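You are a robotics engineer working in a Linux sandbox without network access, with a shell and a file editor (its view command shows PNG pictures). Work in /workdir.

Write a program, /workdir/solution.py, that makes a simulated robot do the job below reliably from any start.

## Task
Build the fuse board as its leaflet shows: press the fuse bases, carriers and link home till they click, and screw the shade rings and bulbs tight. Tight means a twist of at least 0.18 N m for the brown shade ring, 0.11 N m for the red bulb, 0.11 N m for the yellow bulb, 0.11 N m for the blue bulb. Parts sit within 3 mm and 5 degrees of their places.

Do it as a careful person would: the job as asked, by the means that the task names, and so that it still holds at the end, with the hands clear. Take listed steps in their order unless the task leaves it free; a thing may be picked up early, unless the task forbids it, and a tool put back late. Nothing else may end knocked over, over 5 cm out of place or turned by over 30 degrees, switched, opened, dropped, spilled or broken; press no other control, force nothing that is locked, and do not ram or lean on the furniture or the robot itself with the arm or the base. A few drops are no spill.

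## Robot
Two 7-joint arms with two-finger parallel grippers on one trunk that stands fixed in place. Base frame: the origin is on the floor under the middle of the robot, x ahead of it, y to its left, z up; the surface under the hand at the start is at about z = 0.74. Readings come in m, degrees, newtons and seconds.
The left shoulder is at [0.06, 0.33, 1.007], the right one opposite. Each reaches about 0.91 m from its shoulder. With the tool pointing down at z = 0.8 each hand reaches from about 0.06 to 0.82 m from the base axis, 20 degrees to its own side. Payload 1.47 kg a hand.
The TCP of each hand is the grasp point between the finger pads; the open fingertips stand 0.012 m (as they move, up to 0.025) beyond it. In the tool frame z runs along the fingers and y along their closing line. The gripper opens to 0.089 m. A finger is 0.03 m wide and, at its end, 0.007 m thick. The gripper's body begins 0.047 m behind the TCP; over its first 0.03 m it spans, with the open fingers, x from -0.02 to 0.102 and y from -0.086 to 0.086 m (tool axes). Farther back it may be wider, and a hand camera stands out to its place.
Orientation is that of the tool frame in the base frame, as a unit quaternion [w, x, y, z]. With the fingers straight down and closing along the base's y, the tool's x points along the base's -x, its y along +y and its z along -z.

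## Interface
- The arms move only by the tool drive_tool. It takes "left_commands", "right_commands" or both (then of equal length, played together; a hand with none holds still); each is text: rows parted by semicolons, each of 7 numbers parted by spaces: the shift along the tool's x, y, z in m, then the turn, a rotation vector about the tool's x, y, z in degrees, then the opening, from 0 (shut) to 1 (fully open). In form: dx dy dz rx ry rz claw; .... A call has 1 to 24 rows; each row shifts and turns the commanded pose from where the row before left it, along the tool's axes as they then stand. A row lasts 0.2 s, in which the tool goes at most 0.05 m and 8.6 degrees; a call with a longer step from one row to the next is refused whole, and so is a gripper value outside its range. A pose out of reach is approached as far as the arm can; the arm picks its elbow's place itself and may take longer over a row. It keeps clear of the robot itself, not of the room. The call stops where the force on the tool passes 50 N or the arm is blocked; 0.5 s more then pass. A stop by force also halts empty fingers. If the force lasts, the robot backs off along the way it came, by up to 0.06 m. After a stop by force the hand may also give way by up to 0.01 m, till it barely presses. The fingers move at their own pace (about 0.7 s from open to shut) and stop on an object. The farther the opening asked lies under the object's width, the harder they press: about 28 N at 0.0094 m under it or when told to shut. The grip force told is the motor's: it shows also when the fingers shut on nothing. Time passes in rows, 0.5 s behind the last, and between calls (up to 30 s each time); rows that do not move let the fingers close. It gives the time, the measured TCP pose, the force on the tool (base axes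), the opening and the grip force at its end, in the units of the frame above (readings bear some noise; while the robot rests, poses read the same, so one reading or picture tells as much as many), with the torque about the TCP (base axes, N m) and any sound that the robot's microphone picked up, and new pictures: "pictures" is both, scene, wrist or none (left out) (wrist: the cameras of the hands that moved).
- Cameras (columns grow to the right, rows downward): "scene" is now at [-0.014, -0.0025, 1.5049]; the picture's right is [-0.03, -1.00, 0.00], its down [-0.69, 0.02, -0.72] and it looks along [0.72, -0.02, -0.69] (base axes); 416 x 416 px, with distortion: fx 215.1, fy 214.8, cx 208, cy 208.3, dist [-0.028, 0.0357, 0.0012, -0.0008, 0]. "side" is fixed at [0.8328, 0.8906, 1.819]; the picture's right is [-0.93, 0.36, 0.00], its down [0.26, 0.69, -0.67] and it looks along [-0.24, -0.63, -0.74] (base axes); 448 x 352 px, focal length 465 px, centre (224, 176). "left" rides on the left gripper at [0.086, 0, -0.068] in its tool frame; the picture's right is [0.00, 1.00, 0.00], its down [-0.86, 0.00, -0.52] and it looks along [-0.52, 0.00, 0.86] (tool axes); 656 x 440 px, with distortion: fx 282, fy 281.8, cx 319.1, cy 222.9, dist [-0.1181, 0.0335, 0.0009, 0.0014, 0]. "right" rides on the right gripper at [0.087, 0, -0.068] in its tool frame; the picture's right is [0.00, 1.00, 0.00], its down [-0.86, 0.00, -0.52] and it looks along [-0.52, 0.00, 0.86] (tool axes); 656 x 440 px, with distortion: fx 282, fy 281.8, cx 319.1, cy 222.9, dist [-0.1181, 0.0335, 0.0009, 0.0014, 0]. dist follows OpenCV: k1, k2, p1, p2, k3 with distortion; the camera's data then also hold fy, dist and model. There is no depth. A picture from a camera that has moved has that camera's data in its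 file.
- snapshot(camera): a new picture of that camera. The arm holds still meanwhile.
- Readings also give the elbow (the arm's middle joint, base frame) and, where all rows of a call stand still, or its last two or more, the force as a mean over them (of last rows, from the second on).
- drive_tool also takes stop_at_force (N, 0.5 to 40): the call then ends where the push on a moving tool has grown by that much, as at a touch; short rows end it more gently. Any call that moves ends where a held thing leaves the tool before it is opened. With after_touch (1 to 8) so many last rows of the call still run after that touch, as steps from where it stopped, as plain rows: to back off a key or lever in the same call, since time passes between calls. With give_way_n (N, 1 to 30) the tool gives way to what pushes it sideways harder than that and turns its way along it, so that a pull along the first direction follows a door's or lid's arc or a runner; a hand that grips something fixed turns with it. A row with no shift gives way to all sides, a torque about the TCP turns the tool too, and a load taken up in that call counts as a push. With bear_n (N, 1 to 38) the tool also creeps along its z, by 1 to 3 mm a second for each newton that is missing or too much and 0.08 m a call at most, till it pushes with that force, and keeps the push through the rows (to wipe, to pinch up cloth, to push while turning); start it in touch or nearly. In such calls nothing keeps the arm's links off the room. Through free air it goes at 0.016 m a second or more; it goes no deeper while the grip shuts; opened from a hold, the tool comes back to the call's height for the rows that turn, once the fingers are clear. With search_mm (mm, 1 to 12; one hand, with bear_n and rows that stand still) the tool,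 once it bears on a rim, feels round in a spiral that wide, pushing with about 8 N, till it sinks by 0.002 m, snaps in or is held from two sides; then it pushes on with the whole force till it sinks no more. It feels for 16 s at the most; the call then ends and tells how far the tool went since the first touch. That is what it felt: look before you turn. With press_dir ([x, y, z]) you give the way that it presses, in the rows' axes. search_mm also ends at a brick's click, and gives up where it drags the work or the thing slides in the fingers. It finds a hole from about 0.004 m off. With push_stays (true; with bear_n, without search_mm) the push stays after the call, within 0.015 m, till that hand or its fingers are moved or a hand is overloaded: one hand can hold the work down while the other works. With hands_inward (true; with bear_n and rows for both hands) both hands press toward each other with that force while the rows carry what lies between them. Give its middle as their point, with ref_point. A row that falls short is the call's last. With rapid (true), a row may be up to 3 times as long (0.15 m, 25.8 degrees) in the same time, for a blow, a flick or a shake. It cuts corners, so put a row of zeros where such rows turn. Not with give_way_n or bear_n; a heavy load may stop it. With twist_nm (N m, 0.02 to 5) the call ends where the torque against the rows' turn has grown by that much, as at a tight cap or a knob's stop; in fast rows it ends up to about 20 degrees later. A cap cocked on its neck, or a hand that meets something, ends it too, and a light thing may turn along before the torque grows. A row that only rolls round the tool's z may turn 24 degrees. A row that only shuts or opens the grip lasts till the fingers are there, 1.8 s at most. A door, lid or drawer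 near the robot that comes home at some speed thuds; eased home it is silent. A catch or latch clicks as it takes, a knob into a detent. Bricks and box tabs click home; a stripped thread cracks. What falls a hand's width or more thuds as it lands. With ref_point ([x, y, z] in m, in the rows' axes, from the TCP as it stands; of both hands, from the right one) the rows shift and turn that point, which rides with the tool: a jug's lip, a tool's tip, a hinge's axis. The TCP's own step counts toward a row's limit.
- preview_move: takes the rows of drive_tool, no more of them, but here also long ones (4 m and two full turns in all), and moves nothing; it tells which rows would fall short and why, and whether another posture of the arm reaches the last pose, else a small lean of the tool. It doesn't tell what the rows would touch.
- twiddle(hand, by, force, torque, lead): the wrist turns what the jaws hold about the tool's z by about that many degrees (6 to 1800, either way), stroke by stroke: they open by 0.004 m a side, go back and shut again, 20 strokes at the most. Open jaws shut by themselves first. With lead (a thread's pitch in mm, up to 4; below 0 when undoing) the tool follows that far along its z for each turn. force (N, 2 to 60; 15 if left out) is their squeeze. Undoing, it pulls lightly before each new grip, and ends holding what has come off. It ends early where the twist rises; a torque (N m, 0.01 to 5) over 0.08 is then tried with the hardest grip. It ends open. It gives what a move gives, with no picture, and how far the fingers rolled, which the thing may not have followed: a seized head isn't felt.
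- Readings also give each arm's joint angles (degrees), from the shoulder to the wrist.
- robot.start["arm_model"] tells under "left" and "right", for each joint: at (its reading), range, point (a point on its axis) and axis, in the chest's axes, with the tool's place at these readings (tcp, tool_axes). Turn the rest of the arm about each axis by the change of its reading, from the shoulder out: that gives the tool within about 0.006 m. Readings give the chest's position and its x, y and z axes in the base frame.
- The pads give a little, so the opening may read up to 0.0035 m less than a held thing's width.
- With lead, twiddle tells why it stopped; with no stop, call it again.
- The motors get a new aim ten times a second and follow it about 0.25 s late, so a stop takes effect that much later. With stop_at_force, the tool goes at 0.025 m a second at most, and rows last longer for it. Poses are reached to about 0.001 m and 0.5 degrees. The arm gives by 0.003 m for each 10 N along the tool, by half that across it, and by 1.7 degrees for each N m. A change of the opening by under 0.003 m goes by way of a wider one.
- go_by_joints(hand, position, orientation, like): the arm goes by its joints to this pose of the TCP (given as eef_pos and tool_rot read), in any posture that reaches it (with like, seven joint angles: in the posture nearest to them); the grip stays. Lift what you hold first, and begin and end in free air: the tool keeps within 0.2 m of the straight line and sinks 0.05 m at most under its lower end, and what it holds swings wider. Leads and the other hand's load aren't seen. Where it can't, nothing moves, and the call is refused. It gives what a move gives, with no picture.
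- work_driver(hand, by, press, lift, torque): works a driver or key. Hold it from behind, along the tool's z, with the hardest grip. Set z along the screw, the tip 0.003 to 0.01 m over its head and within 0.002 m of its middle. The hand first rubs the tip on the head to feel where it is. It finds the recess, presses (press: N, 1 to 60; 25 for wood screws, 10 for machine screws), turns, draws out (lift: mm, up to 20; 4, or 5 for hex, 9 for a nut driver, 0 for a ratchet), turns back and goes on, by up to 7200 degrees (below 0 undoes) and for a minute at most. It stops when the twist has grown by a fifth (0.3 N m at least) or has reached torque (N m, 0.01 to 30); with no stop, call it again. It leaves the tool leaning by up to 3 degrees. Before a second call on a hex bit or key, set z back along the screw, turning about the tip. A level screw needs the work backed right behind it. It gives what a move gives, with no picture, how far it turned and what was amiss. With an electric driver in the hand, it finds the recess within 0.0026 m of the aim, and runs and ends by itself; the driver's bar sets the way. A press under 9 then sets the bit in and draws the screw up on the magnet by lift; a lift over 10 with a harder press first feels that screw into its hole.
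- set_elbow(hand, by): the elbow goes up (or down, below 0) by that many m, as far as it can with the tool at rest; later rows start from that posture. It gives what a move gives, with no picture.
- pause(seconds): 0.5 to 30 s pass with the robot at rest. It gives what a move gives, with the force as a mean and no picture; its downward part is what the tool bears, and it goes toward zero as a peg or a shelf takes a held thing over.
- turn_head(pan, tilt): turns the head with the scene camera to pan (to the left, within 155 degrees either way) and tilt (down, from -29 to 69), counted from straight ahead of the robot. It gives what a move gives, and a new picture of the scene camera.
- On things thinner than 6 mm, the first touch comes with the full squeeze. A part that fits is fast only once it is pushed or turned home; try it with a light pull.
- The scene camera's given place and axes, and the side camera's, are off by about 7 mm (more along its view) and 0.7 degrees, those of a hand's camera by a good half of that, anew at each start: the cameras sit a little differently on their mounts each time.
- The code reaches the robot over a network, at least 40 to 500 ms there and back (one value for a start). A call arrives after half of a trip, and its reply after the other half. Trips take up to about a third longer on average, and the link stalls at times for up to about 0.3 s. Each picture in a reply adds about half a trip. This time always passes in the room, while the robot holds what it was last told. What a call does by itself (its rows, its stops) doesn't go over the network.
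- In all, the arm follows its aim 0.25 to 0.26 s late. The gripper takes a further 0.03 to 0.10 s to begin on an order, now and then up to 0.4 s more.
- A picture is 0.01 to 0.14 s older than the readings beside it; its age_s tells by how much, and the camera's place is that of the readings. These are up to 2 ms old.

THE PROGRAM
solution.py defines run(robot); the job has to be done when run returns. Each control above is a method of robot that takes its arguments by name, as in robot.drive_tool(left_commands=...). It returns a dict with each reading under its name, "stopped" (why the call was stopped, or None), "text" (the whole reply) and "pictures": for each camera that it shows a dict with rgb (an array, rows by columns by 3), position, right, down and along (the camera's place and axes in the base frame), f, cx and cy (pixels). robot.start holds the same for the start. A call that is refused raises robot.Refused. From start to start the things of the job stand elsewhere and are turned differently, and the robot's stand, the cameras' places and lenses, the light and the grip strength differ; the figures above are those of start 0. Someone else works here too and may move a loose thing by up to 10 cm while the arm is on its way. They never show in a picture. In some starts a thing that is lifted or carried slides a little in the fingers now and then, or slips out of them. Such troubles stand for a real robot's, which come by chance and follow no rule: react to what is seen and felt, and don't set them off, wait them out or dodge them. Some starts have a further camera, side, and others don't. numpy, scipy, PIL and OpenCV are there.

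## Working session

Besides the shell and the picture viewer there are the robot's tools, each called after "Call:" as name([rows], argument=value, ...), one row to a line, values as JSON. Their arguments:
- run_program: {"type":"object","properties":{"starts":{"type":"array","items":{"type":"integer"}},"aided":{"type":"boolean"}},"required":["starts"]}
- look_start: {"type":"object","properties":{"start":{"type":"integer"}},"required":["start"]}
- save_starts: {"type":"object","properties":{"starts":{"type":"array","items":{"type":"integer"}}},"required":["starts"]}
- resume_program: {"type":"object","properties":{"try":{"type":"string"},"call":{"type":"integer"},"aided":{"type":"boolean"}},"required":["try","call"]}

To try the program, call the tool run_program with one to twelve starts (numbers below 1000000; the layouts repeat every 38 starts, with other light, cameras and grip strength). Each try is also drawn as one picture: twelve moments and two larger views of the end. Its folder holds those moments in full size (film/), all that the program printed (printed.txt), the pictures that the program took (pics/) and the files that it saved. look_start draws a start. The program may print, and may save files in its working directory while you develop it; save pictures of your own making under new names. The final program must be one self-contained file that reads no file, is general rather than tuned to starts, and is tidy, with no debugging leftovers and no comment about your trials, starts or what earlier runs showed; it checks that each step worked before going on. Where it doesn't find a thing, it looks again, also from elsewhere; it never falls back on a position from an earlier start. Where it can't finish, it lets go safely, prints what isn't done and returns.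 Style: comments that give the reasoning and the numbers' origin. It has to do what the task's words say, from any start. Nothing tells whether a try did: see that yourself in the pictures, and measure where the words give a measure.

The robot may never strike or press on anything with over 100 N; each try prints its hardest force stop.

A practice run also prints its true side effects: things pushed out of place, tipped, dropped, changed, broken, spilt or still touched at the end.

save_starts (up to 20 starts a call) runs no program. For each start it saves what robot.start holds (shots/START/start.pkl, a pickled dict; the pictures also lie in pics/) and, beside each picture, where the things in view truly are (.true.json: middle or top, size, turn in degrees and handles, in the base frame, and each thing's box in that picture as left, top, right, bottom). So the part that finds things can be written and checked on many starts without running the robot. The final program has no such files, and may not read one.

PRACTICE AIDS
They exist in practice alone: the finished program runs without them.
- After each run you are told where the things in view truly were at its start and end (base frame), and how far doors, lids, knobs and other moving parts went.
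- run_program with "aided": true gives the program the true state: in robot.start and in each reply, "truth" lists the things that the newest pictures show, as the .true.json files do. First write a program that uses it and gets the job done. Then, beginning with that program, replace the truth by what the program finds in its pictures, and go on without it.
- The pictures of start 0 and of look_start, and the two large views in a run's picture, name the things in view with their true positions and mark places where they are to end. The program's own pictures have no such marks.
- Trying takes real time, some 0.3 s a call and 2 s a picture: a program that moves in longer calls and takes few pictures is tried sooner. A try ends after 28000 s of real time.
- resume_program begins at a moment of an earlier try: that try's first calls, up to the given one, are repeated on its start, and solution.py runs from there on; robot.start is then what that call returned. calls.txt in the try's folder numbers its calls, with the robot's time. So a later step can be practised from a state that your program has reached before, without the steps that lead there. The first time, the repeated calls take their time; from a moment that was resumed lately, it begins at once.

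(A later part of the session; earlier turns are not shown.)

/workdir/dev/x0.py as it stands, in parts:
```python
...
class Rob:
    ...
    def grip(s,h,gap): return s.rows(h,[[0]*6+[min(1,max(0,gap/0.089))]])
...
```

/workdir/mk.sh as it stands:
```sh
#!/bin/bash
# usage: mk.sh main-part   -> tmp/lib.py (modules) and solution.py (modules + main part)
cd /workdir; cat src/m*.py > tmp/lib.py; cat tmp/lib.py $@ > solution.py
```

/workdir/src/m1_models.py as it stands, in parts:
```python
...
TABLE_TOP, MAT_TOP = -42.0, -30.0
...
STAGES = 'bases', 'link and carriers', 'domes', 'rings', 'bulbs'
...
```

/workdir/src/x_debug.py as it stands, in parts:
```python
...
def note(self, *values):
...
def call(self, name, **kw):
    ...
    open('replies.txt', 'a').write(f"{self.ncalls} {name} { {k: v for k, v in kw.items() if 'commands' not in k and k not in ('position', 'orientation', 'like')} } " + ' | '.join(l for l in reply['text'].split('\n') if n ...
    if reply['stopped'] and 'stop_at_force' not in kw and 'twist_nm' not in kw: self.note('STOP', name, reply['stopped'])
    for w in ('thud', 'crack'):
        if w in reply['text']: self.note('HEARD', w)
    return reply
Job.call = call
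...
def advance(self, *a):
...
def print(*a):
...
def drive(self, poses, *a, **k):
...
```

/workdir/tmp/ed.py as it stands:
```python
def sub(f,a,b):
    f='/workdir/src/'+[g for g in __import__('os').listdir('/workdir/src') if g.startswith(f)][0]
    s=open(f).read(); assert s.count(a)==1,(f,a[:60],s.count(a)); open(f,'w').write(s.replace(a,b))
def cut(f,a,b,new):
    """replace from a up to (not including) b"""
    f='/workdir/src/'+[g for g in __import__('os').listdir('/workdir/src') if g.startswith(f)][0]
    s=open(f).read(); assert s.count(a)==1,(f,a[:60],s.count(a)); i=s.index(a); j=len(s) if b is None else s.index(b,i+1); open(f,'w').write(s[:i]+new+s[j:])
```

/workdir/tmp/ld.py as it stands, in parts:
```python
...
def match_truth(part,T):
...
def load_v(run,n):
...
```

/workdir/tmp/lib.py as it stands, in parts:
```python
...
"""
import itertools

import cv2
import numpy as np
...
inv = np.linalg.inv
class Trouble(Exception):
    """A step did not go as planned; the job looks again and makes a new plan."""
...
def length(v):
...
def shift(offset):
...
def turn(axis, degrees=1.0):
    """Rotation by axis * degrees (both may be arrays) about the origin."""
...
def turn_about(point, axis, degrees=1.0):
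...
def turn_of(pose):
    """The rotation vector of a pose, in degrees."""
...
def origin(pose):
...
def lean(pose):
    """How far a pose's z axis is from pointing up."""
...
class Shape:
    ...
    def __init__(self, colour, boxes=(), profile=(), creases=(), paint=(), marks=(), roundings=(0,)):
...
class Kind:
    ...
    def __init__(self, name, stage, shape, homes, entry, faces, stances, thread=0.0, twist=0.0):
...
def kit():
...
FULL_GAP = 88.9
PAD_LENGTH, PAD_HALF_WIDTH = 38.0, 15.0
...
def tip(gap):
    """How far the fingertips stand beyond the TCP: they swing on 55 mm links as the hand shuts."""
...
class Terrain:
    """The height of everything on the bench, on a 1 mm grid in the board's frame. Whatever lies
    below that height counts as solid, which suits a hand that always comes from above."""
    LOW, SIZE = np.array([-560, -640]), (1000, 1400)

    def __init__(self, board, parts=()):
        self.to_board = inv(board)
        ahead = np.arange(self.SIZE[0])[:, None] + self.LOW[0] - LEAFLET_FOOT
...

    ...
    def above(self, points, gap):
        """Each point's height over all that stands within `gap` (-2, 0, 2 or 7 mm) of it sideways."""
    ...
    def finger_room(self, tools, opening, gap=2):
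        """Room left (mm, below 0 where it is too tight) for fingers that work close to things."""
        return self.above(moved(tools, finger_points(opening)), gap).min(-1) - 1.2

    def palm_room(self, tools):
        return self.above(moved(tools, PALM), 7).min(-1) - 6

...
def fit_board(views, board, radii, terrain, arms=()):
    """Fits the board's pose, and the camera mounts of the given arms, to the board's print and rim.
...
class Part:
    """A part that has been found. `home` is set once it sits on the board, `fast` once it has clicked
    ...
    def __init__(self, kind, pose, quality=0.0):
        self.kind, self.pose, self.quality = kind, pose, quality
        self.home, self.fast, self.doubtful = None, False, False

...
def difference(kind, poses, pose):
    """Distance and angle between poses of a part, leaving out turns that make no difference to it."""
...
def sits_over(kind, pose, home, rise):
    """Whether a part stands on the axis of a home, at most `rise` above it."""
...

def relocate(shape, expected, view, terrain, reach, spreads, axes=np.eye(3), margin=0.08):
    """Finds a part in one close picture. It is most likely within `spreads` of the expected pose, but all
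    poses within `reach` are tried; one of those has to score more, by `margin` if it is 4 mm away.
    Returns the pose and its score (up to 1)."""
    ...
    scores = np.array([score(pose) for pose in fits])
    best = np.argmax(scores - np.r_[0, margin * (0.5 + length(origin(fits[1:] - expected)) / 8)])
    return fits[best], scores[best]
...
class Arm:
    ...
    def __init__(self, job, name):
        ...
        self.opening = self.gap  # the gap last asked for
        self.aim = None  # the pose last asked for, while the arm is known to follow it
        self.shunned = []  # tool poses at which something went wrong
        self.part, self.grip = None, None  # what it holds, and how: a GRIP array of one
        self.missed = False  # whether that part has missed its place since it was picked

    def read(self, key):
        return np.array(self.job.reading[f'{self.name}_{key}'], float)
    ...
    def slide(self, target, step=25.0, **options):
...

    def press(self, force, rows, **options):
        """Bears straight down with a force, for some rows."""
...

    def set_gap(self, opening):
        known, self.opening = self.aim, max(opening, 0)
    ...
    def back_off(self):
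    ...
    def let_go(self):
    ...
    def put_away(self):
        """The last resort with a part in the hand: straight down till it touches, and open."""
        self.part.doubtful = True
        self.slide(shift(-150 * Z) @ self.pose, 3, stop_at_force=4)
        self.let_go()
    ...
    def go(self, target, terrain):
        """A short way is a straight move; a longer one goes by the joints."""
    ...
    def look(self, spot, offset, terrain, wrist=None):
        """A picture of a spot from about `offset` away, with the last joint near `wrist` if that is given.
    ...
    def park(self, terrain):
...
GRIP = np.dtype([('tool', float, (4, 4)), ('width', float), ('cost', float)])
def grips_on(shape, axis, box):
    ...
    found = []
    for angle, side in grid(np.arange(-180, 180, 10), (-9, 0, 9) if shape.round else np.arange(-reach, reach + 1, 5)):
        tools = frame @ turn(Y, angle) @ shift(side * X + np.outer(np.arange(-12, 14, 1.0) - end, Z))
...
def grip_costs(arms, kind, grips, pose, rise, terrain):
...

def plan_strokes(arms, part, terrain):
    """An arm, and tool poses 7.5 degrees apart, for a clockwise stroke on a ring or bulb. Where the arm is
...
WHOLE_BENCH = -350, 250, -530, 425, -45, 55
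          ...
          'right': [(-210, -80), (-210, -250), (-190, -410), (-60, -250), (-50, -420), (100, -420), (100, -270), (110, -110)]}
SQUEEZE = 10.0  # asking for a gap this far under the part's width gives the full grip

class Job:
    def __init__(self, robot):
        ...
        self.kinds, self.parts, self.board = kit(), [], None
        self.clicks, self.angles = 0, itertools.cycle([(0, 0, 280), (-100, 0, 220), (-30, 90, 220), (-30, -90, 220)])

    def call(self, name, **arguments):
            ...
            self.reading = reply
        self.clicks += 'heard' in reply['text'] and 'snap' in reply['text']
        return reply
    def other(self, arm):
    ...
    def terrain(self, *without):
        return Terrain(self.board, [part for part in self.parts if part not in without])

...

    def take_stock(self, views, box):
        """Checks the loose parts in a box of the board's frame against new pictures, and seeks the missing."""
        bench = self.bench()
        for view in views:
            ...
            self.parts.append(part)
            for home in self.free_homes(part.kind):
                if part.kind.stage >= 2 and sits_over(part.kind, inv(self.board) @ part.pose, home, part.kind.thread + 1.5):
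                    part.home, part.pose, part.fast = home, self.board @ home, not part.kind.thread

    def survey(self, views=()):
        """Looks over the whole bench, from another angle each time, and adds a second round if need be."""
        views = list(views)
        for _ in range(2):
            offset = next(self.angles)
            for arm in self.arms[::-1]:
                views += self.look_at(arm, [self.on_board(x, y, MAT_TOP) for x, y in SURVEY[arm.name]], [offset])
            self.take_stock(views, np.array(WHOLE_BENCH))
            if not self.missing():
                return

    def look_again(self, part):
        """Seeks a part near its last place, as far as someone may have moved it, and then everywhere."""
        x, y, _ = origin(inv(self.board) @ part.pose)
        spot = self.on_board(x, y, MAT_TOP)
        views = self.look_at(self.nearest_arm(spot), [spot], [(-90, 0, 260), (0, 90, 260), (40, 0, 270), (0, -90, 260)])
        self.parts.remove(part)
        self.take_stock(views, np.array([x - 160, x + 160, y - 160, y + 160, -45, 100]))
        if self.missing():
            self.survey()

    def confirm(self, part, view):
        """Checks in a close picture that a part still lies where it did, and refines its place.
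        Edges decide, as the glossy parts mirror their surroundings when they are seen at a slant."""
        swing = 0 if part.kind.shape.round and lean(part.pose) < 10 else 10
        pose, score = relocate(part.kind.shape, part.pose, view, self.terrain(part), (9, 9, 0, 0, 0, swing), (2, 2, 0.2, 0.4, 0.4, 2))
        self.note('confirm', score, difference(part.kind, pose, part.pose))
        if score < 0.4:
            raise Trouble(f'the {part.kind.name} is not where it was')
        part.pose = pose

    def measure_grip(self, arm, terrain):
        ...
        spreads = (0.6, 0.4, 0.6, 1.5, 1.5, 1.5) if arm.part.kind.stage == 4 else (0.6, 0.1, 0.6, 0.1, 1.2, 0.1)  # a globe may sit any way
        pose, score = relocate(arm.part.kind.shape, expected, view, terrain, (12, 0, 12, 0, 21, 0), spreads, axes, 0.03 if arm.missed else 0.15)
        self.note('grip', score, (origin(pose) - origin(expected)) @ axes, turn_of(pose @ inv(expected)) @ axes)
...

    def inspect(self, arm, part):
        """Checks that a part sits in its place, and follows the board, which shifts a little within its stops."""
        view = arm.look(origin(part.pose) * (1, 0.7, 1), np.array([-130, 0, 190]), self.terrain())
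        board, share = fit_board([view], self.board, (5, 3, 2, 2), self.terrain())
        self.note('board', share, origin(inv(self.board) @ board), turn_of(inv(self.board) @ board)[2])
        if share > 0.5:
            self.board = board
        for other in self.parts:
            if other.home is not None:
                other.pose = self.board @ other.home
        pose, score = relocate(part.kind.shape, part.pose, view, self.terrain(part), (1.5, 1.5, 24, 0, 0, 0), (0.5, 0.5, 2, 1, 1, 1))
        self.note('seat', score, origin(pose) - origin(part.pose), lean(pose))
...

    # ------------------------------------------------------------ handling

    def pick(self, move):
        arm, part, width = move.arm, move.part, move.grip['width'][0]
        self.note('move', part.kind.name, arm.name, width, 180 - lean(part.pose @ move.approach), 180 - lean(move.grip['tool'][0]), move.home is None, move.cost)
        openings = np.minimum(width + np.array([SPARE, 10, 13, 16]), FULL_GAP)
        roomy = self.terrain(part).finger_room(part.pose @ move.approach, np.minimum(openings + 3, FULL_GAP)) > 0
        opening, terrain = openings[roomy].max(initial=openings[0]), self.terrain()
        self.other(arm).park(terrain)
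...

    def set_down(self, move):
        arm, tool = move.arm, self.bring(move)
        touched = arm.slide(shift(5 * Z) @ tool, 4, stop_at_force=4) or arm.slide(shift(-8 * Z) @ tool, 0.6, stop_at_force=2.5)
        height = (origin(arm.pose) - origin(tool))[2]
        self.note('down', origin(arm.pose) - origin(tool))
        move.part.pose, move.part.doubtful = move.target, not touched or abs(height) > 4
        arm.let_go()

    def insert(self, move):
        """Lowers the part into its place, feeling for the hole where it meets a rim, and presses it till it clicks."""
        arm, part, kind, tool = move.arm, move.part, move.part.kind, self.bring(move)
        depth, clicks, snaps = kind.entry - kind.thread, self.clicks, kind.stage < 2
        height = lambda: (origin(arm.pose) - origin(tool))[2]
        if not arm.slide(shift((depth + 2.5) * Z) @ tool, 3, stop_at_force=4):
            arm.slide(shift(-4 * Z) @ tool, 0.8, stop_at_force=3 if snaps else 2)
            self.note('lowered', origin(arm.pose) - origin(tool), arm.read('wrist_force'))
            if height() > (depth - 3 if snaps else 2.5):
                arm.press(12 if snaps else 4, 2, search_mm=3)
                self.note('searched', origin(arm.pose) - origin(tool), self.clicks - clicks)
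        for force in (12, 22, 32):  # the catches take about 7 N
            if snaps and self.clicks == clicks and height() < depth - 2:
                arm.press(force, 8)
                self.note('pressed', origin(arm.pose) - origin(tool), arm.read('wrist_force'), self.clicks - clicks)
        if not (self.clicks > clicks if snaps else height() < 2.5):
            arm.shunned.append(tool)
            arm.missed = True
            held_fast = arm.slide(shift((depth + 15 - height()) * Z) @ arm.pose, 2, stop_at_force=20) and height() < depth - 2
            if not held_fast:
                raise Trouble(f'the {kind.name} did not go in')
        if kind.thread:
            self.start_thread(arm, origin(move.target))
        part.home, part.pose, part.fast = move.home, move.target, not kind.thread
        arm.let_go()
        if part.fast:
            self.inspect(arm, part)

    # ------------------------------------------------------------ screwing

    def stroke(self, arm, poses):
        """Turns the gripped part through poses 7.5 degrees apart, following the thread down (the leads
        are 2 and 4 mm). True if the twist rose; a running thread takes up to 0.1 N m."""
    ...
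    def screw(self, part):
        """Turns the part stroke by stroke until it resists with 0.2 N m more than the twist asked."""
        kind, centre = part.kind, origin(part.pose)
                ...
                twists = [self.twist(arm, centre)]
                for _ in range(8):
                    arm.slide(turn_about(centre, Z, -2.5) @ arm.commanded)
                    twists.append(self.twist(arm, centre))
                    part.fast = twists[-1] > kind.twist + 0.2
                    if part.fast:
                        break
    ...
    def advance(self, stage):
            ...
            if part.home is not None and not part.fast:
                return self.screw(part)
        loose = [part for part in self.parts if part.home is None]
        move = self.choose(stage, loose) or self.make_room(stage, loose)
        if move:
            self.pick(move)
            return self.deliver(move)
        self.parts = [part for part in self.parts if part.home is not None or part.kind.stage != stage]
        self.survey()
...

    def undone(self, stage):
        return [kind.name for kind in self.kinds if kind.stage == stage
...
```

```bash
cd /workdir; cat > tmp/e.py <<'E'
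exec(open('/workdir/tmp/ed.py').read())
# grips near the pad's corner for round parts
sub('m7',"(-9, 0, 9) if shape.round else","(-12, -7, 0, 7, 12) if shape.round else")
# sounds
cut('m8',"        self.clicks += 'heard' in","        return reply","")
sub('m8',"self.clicks, self.angles = 0, itertools.cycle(","self.patience = PATIENCE\n        self.angles = itertools.cycle(")
sub('m8',"SQUEEZE = 10.0","PATIENCE = 40  # steps allowed for a stage, which takes 3 to 10 if nothing goes wrong\nSQUEEZE = 10.0")
sub('m6',"        self.missed = False  # whether that part has missed its place since it was picked\n","        self.missed = False  # whether that part has missed its place since it was picked\n        self.clicked = False  # whether a catch has been heard to take\n")
sub('m6',"""        self.aim = None
        if self.part and (""","""        self.aim = None
        for sound in re.findall('snap|pop', ' '.join(re.findall('heard:.*', reply['text']))):
            self.clicked, fitted = sound == 'snap', [part for part in self.job.parts if part.fast and part.kind.stage < 2]
            if sound == 'pop' and fitted:  # a catch has let go again
                min(fitted, key=lambda part: length(origin(part.pose - self.pose))).fast = False
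        if self.part and (""")
sub('m0',"import itertools\n","import itertools\nimport re\n")
cut('m6',"    def press(self, force, rows, **options):","    def set_gap",'''    def lower(self, depth, step, force):
        """Goes straight down till it meets that force; the stop takes the push off again. True if it did."""
        return self.slide(shift(-depth * Z) @ self.commanded, step, stop_at_force=force)

    def feel_for_hole(self, force):
        self.drive([self.commanded] * 2, bear_n=force, press_dir=(-self.pose[2, :3]).tolist(), search_mm=3)

    def press(self):
        """Pushes till a catch clicks. The bases take about 7 N, the carriers' clips up to 15."""
        for force in (18, 30):
            if not self.clicked:
                self.lower(35, 2, force)
                self.job.note('pressed', force, origin(self.pose), self.clicked, self.read('wrist_force'))

''')
sub('m6',"self.slide(shift(-150 * Z) @ self.pose, 3, stop_at_force=4)","self.lower(250, 3, 4)")
# board following
cut('m8',"    def take_stock(self, views, box):","        bench = self.bench()",'''    def follow_board(self, views, arms=()):
        """The board shifts by a millimetre or so within its stops whenever something is pressed into it."""
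        board, share = fit_board(views, self.board, (5, 3, 2, 2), self.terrain(), arms)
        self.note('board', share, origin(inv(self.board) @ board), turn_of(inv(self.board) @ board)[2])
        if share > 0.5:
            self.board = board
        for part in self.parts:
            if part.home is not None:
                part.pose = self.board @ part.home

    def take_stock(self, views, box):
        """Checks the loose parts in a box of the board's frame against new pictures, and seeks the missing."""
''')
cut('m8',"            for home in self.free_homes(part.kind):\n                if part.kind.stage >= 2","    def confirm",'''            for home in self.free_homes(part.kind):
                if sits_over(part.kind, inv(self.board) @ part.pose, home, part.kind.thread + (5 if part.kind.stage < 2 else 1.5)):
                    part.home, part.pose, part.fast = home, self.board @ home, part.kind.stage == 2

    def survey(self, views=()):
        """Looks over the whole bench, from another angle each time, and adds a second round if need be.
        The first survey sees the board from far apart, which settles the cameras' roll."""
        views, uncalibrated = list(views), self.arms if views else ()
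        for _ in range(2):
            self.patience -= 3
            offset = next(self.angles)
            for arm in self.arms[::-1]:
                views += self.look_at(arm, [self.on_board(x, y, MAT_TOP) for x, y in SURVEY[arm.name]], [offset])
            self.follow_board(views, uncalibrated)
            self.take_stock(views, np.array(WHOLE_BENCH))
            if not self.missing():
                return

    def look_again(self, part):
        """Seeks a part near its last place, as far as someone may have moved it, and then everywhere."""
        x, y, _ = origin(inv(self.board) @ part.pose)
        spot = self.on_board(x, y, MAT_TOP)
        views = self.look_at(self.nearest_arm(spot), [spot], [(-90, 0, 260), (0, 90, 260), (40, 0, 270), (0, -90, 260)])
        self.parts.remove(part)
        self.take_stock(views, np.array([x - 160, x + 160, y - 160, y + 160, -45, 100]))
        if part.kind in self.missing():
            self.survey()
        for found in self.parts:
            found.unmoved |= found.kind is part.kind and max(difference(part.kind, found.pose, part.pose)) < 3

''')
sub('m5',"""or is tight, and `doubtful` when it may no longer be where `pose` says.\"\"\"""","""or is tight, `doubtful` when it may no longer be where `pose` says, and `unmoved` once such a doubt proved idle.\"\"\"""")
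sub('m5',"self.home, self.fast, self.doubtful = None, False, False","self.home, self.fast, self.doubtful, self.unmoved = None, False, False, False")
sub('m8',"""        if score < 0.4:
            raise Trouble(f'the {part.kind.name} is not where it was')
        part.pose = pose
""","""        if score > 0.4:
            part.pose = pose
        elif not part.unmoved:
            raise Trouble(f'the {part.kind.name} is not where it was')
""")
cut('m8',"    def inspect(self, arm, part):","    # ------------------------------------------------------------ handling",'''    def inspect(self, arm, part):
        """Checks in a picture that a part sits at the right height in its place."""
        view = arm.look(origin(part.pose) * (1, 0.7, 1), np.array([-130, 0, 190]), self.terrain())
        self.follow_board([view])
        pose, score = relocate(part.kind.shape, part.pose, view, self.terrain(part), (0, 0, 24, 0, 0, 0), (0.1, 0.1, 2, 0.5, 0.5, 0.5))
        self.note('seat', score, origin(pose) - origin(part.pose), lean(pose))
        if part.kind.stage >= 2 and (score < 0.3 or length(origin(pose - part.pose)) > 2.8):  # for the others the click tells
            part.home, part.fast, part.doubtful = None, False, True
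            raise Trouble(f'the {part.kind.name} does not look seated')

''')
sub('m8',"roomy = self.terrain(part).finger_room(part.pose @ move.approach, np.minimum(openings + 3, FULL_GAP)) > 0\n        opening, terrain = openings[roomy].max(initial=openings[0]), self.terrain()",
 "roomy = terrain.finger_room(part.pose @ move.approach, np.minimum(openings + 3, FULL_GAP)) > 0\n        opening = openings[roomy].max(initial=openings[0])")
sub('m8',"arm, part, width = move.arm, move.part, move.grip['width'][0]\n","arm, part, width, terrain = move.arm, move.part, move.grip['width'][0], self.terrain()\n")
cut('m8',"    def set_down(self, move):","    # ------------------------------------------------------------ screwing",'''    def set_down(self, move):
        arm, part, tool = move.arm, move.part, self.bring(move)
        arm.slide(shift(5 * Z) @ tool, 4, stop_at_force=4) or arm.lower(25, 0.6, 2.5)
        self.note('down', origin(arm.pose) - origin(tool))
        steady = abs(lean(part.kind.stances) - lean(move.target)).min() < 3
        part.pose, part.doubtful = move.target, not steady or length(origin(arm.pose - tool)) > 4
        arm.let_go()

    def insert(self, move):
        """Lowers the part into its place, feeling for the hole where it meets a rim, and presses it till it clicks."""
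        arm, part, kind, tool = move.arm, move.part, move.part.kind, self.bring(move)
        depth, snaps, arm.clicked = kind.entry - kind.thread, kind.stage < 2, False
        within = lambda top: -4 < (arm.pose - tool)[2, 3] < top
        arm.slide(shift((depth + 2.5) * Z) @ tool, 3, stop_at_force=4) or arm.lower(depth + 15, 0.8, 3 if snaps else 2)
        self.note('lowered', origin(arm.pose) - origin(tool), arm.read('wrist_force'))
        if not (arm.clicked or within(depth - 2 if snaps else 3)):
            arm.feel_for_hole(12 if snaps else 4)
            self.note('searched', origin(arm.pose) - origin(tool), arm.clicked)
        if snaps and within(depth - 2):
            arm.press()
        seated = arm.clicked if snaps else within(4 if kind.thread else 16)  # from 16 mm a dome is round its tube, and drops home
        if not seated:
            arm.shunned.append(tool)
            arm.missed = True
            if not arm.slide(shift((depth + 15) * Z) @ tool, 2, stop_at_force=15):  # one that sticks stays where it is
                raise Trouble(f'the {kind.name} did not go in')
        if kind.thread:
            self.start_thread(arm, origin(move.target))
        part.home, part.pose, part.fast = move.home, move.target, seated if snaps else not kind.thread
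        arm.let_go()
        if part.fast:
            self.inspect(arm, part)

    def press_home(self, part):
        """Presses with shut fingers on a part that is in its place, but has not clicked or has come loose."""
        terrain = self.terrain()
        top = origin(part.pose) - terrain.above(origin(part.pose)[None], 2)[0] * Z
        arm, tool = plan_press(self.arms, part, top + 8 * Z, terrain)
        self.other(arm).park(terrain)
        arm.set_gap(0)
        arm.go(tool, terrain)
        arm.clicked = False
        arm.lower(20, 0.8, 3)
        arm.press()
        part.fast = arm.clicked or abs(arm.pose[2, 3] - tool[2, 3] + 8) < 2  # no click, if it was home already
        self.note('press_home', part.kind.name, arm.clicked, origin(arm.pose - tool))
        if not part.fast:
            part.home, part.doubtful = None, True
        arm.back_off()

''')
sub('m7',"def plan_strokes(",'''def plan_press(arms, part, point, terrain):
    """An arm, and a tool pose in which the lowest edge of its shut fingertips is at a point over a part."""
    slants = np.arange(-30, 31, 10)
    tools = turn(Y, 180 - slants) @ shift(-np.outer(PAD_HALF_WIDTH * np.sign(slants), X) - tip(0) * Z)
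    tools = (turn(Z, [0, 90])[:, None] @ tools).reshape(-1, 4, 4)
    pose = shift(point - origin(part.pose)) @ part.pose
    costs = grip_costs(arms, part.kind, np.array([(tool, 0, 0) for tool in tools], GRIP), pose, 0, terrain)
    if np.isinf(costs).all():
        raise Trouble(f'no room to press the {part.kind.name}')
    arm, index, turned = np.unravel_index(costs.argmin(), costs.shape)
    return arms[arm], pose @ part.kind.symmetry[turned] @ tools[index]


def plan_strokes(''')
sub('m8',"                return self.screw(part)","                return self.screw(part) if part.kind.thread else self.press_home(part)")
sub('m8',"""                for _ in range(8):
                    arm.slide(turn_about(centre, Z, -2.5) @ arm.commanded)""","""                for _ in range(8):
                    arm.slide(turn_about(centre, Z, -2.2) @ arm.commanded)""")
sub('m8',"kind.twist + 0.2\n","kind.twist + 0.25\n")
sub('m8',"with 0.2 N m more than","with 0.25 N m more than")
cut('m8',"    def undone(self, stage):",None,'''    def undone(self, stage=len(STAGES)):
        """The names of the parts that are not fast yet, up to a stage."""
        return [kind.name for kind in self.kinds if kind.stage <= stage
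                for _ in kind.homes[sum(part.kind is kind and part.fast for part in self.parts):]]

    def build(self):
        self.survey(self.calibrate())
        for stage in range(len(STAGES)):
            self.patience = PATIENCE
            while self.undone(stage):
                self.patience -= 1
                if self.patience < 0:
                    raise Trouble(f'no way was found to finish the {STAGES[stage]}')
                try:
                    self.advance(stage)
                except (Trouble, self.robot.Refused) as trouble:
                    print(f'Trying again: {trouble}')

    def withdraw(self):
        for arm in self.arms:
            if arm.part:
                arm.put_away()
            arm.park(self.terrain())
''')
sub('x_debug',"for w in ('thud', 'crack'):","for w in ('thud', 'crack', 'heard: pop'):")
sub('x_debug',"    if reply['stopped'] and 'stop_at_force' not in kw and","    if self.ncalls > 1700: raise SystemError('too long')\n    if reply['stopped'] and 'stop_at_force' not in kw and 'search_mm' not in kw and")
E
python3 tmp/e.py; ./mk.sh src/x_debug.py; python3 tmp/p4.py | head -4; cat tmp/q4.py | head -30
```

```text
[785.26  62.41 757.49]
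left 685 2 82 1 1
   20.0 [ 0.34  0.02 -0.94] [0.94 0.06 0.34] 0.1 6.0 0.328558675492429 0.328558675492429
   20.0 [ 0.34  0.02 -0.94] [0.94 0.06 0.34] -1.8 4.1 0.3472497800615266 0.3472497800615266
exec(open('tmp/lib.py').read()); exec(open('tmp/ld.py').read())
K={k.name:k for k in kit()}; D=pickle.load(open('tmp/close.pk','rb')); far=Terrain(shift((0,0,0))); ims=[]
for r,k,name,pose,typ in D:
    if f'{r[-1]}:{k}' not in sys.argv[1:]: continue
    v=load_v(r,k); sh=K[name].shape
    v.rgb=np.uint8(255*(v.rgb/255.)**0.6)
    p,s=fit_part(sh,pose,[v],far,(6,4,3,3),(.5,.1,.5,.1,1,.1),v.tool[:3,:3]) if typ=='grip' else fit_part(sh,pose,[v],far,(6,4,3,3),(2,2,.2,.4,.4,2))
    im=zoom(v,sh,p,80,4); cv2.putText(im,f'{r[-1]}:{k} {s:.2f}',(4,16),0,0.55,(255,255,0),1); ims.append(im)
mosaic(ims[:12],2)
```

```bash
cd /workdir; cat > tmp/e.py <<'E'
exec(open('/workdir/tmp/ed.py').read())
sub('m7',"(-12, -7, 0, 7, 12) if shape.round else","(-12, -9, -5, 0, 5, 9, 12) if shape.round else")
sub('m3','''which suits a hand that always comes from above."""''','''which suits a hand that always comes from above.
    `daring` takes that many mm off the margins that the hand keeps."""''')
sub('m3',"""    def __init__(self, board, parts=()):
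        self.to_board = inv(board)""","""    def __init__(self, board, parts=(), daring=0.0):
        self.to_board, self.daring = inv(board), daring""")
sub('m3',".min(-1) - 1.2",".min(-1) - 1.2 + self.daring")
sub('m3',".min(-1) - 6",".min(-1) - 6 + self.daring")
sub('m8',"if part not in without])","if part not in without], self.daring)")
sub('m8',"self.patience = PATIENCE\n        self.angles","self.patience, self.daring = PATIENCE, 0.0\n        self.angles")
sub('m8',"""        move = self.choose(stage, loose) or self.make_room(stage, loose)
        if move:
            self.pick(move)
            return self.deliver(move)
""","""        for self.daring in (0.0, 1.5, 3.0):  # the approach stops at a touch, so a tight spot may be tried
            move = self.choose(stage, loose) or (self.daring and self.make_room(stage, loose))
            if move:
                self.pick(move)
                return self.deliver(move)
""")
sub('m8',"move.home is None, move.cost)\n        openings","move.home is None, move.cost, self.daring)\n        openings")
E
python3 tmp/e.py; ./mk.sh src/x_debug.py; cat > tmp/q7.py <<'E'
exec(open('tmp/lib.py').read()); exec(open('tmp/ld.py').read())
import glob,re
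K={k.name:k for k in kit()}
def scene(d):
    P=[Part(K[n],p) for n,p,h in d['parts']]
    for p,(n,_,h) in zip(P,d['parts']): p.home=h or None
    return P
mode=sys.argv[1]
for a in sys.argv[2:]:
  for dr in sorted(glob.glob('runs/'+a+'*')):
    L=[l.split() for l in open(dr+'/notes.txt')]; out=[]
    for l in L:
        if l[1:2]!=[mode]: continue
        v=load_v(dr[5:],l[0]); d=v.d; P=scene(d)
        if mode=='confirm':
            ahead=origin(v.tool@shift(50*Z)); p=min(P,key=lambda p:length(origin(p.pose)-ahead))
            if p.kind.stage<4 or len(out)>4: continue
            pose,s=relocate(p.kind.shape,p.pose,v,Terrain(d['board'],[q for q in P if q is not p]),(9,9,0,0,0,0),(2,2,.2,.4,.4,2))
            out.append(f"{s:.2f}{match_truth(Part(p.kind,pose),d['truth'])[0]}")
        if mode=='seat':
            H=[p for p in P if p.home]; 
            if not H or len(out)>12: continue
            st=max(p.kind.stage for p in H)
            if st<2: continue
            p=min([p for p in H if p.kind.stage==st],key=lambda p:p.pose[1,3]); ter=Terrain(d['board'],P)
            board,sh=fit_board([v],d['board'],(5,3,2,2),ter); e=board@inv(d['board'])@p.pose; ter=Terrain(board,[q for q in P if q is not p]); r=[]
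            for dz in (0,-4,-8):
                pose,s=relocate(p.kind.shape,shift(dz*Z)@e,v,ter,(0,0,24,0,0,0),(.1,.1,2,.5,.5,.5)); r.append(f"{s:.2f}/{(pose-e)[2,3]:.1f}")
            out.append(f'{st}:'+','.join(r))
        if mode=='grip':
            k=K[d['held'][0]]; e=v.tool@inv(d['held'][1]); p=min([p for p in P if p.kind is k and not p.home],key=lambda p:0)
            sp=(0.6, 0.4, 0.6, 1.5, 1.5, 1.5) if k.stage == 4 else (0.6, 0.1, 0.6, 0.1, 1.2, 0.1)
            pose,s=relocate(k.shape,e,v,Terrain(d['board'],[q for q in P if q.home]),(12,0,12,0,21,0),sp,v.tool[:3,:3],0.15)
            err=match_truth(Part(k,pose),d['truth'])
            if length(err[0])>1.5 or s<0.4: out.append(f"{l[0]} {k.name} {s:.2f} {err[0]} {err[1]:.0f} {err[2]};")
    print(dr,*out)
E
python3 tmp/q7.py confirm 023 & python3 tmp/q7.py seat 023 > tmp/o1.txt; wait; cat tmp/o1.txt; python3 tmp/q7.py grip 023
```

```text
runs/023_start0 0.52[ 0.32 -0.19 -0.38] 0.69[0.82 0.41 0.42] 0.70[0.75 0.66 0.51] 0.69[ 0.51  0.7  -0.12] 0.75[0.84 0.28 0.81]
runs/023_start12 0.75[0.99 0.8  0.66] 0.73[0.87 0.21 0.47] 0.81[0.41 0.58 0.15]
runs/023_start27 0.73[0.43 0.1  1.01] 0.69[0.49 0.39 0.19] 0.68[ 0.73  0.6  -0.05] 0.72[ 0.39 -0.02  0.24] 0.58[-0.26  0.21  0.12]
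runs/023_start3 0.80[ 0.21  0.62 -0.1 ] 0.79[0.19 0.5  0.48] 0.78[-0.05  0.6   0.13] 0.74[0.09 0.65 0.27] 0.78[0.48 0.55 0.53]
runs/023_start5
runs/023_start6 0.79[0.15 0.17 0.31] 0.79[0.54 0.03 0.51] 0.80[0.53 0.08 0.65] 0.75[0.08 0.36 0.52] 0.81[0.43 0.   0.72]
runs/023_start0 2:0.55/0.3,0.54/-0.1,0.55/0.3 2:0.53/-0.3,0.53/-0.8,0.54/-0.4 2:0.43/0.1,0.41/-0.7,0.45/0.1 3:0.60/0.3,0.59/0.1,0.60/0.4 3:0.50/0.4,0.59/0.1,0.50/0.4 3:0.48/0.3,0.51/0.1,0.49/0.3
runs/023_start12 2:0.67/-0.8,0.66/-1.1,0.64/-1.5 2:0.59/0.3,0.60/-0.1,0.59/0.3 2:0.55/1.3,0.52/0.9,0.56/1.4 3:0.53/0.4,0.60/0.2,0.53/0.4 3:0.53/0.4,0.63/0.2,0.53/0.4 3:0.55/0.2,0.55/0.0,0.55/0.2 4:0.58/0.9,0.54/0.5,0.58/0.9 4:0.64/0.8,0.64/0.5,0.66/0.8 4:0.65/0.6,0.62/0.2,0.67/0.7 4:0.66/0.9,0.62/0.5,0.54/0.0 4:0.64/0.5,0.59/0.1,0.64/0.5 4:0.64/0.7,0.63/0.4,0.64/0.7 4:0.64/1.0,0.63/0.8,0.64/1.1
runs/023_start27 2:0.55/0.5,0.52/0.0,0.56/0.6 2:0.51/-0.6,0.50/-1.2,0.53/-0.7 2:0.59/-0.9,0.58/-1.2,0.59/-0.9 3:0.51/0.4,0.59/0.2,0.51/0.4 3:0.58/0.2,0.57/0.0,0.58/0.2 3:0.54/0.1,0.51/-0.2,0.54/0.1
runs/023_start3 2:0.66/1.5,0.65/1.2,0.65/1.6 2:0.66/-0.0,0.64/-0.4,0.66/-0.0 2:0.55/-1.0,0.53/-1.5,0.55/-1.0 3:0.52/0.6,0.59/0.3,0.52/0.6 3:0.47/0.6,0.52/0.2,0.47/0.6 3:0.43/0.4,0.50/0.2,0.45/0.4
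runs/023_start5
runs/023_start6 2:0.56/-0.3,0.56/-0.7,0.56/-0.3 2:0.65/1.4,0.64/1.2,0.66/1.6 2:0.58/-0.5,0.57/-0.9,0.59/-0.5 3:0.57/0.2,0.57/0.1,0.57/0.2 3:0.45/0.4,0.50/0.0,0.45/0.4 3:0.47/0.4,0.51/0.1,0.47/0.4
runs/023_start0 156 neutral link 0.56 [ 1.3  -0.32 -1.41] 99 103;
runs/023_start12
runs/023_start27 161 neutral link 0.64 [ 0.51  1.77 -9.41] 4 3; 164 neutral link 0.65 [ -0.25   1.84 -15.79] 0 2;
runs/023_start3 225 neutral link 0.67 [ 0.35  3.2  -0.89] 5 2;
runs/023_start5 360 small fuse carrier 0.56 [-1.44  0.63 -1.21] 0 1;
runs/023_start6 157 neutral link 0.46 [-2.5  -1.52  3.77] 103 108; 501 shade ring 0.59 [0.95 0.2  1.25] 1 0;
```

```bash
cd /workdir; cat > tmp/e.py <<'E'
exec(open('/workdir/tmp/ed.py').read())
sub('m5',"margin * (0.5 + length(origin(fits[1:] - expected)) / 8)","margin * (1 + length(origin(fits[1:] - expected)) / 16)")
sub('m5',"margin=0.08","margin=0.06")
sub('m5',"one of those has to score more, by `margin` if it is 4 mm away.","one of those has to score more, by `margin` and the more the farther it is.")
sub('m8',"""        pose, score = relocate(arm.part.kind.shape, expected, view, terrain, (12, 0, 12, 0, 21, 0), spreads, axes, 0.03 if arm.missed else 0.15)""",
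"""        margin = 0.03 if arm.missed else 0.22 if arm.part.kind.perches else 0.12  # the black link hardly shows between black fingers
        pose, score = relocate(arm.part.kind.shape, expected, view, terrain, (12, 0, 12, 0, 21, 0), spreads, axes, margin)""")
E
python3 tmp/e.py; ./mk.sh src/x_debug.py; sed -i 's/v.tool\[:3,:3\],0.15)/v.tool[:3,:3],0.22 if k.perches else 0.12)/' tmp/q7.py; python3 tmp/q7.py grip 023
```

```text
runs/023_start0
runs/023_start12
runs/023_start27 161 neutral link 0.37 [ 0.47 -0.25  0.05] 2 3; 164 neutral link 0.65 [ -0.25   1.84 -15.79] 0 2;
runs/023_start3 225 neutral link 0.55 [ 0.34  1.82 -0.43] 0 2;
runs/023_start5 360 small fuse carrier 0.56 [-1.44  0.63 -1.21] 0 1;
runs/023_start6 157 neutral link 0.33 [-2.63 -0.16  4.1 ] 103 108; 501 shade ring 0.59 [0.95 0.2  1.25] 1 0;
```

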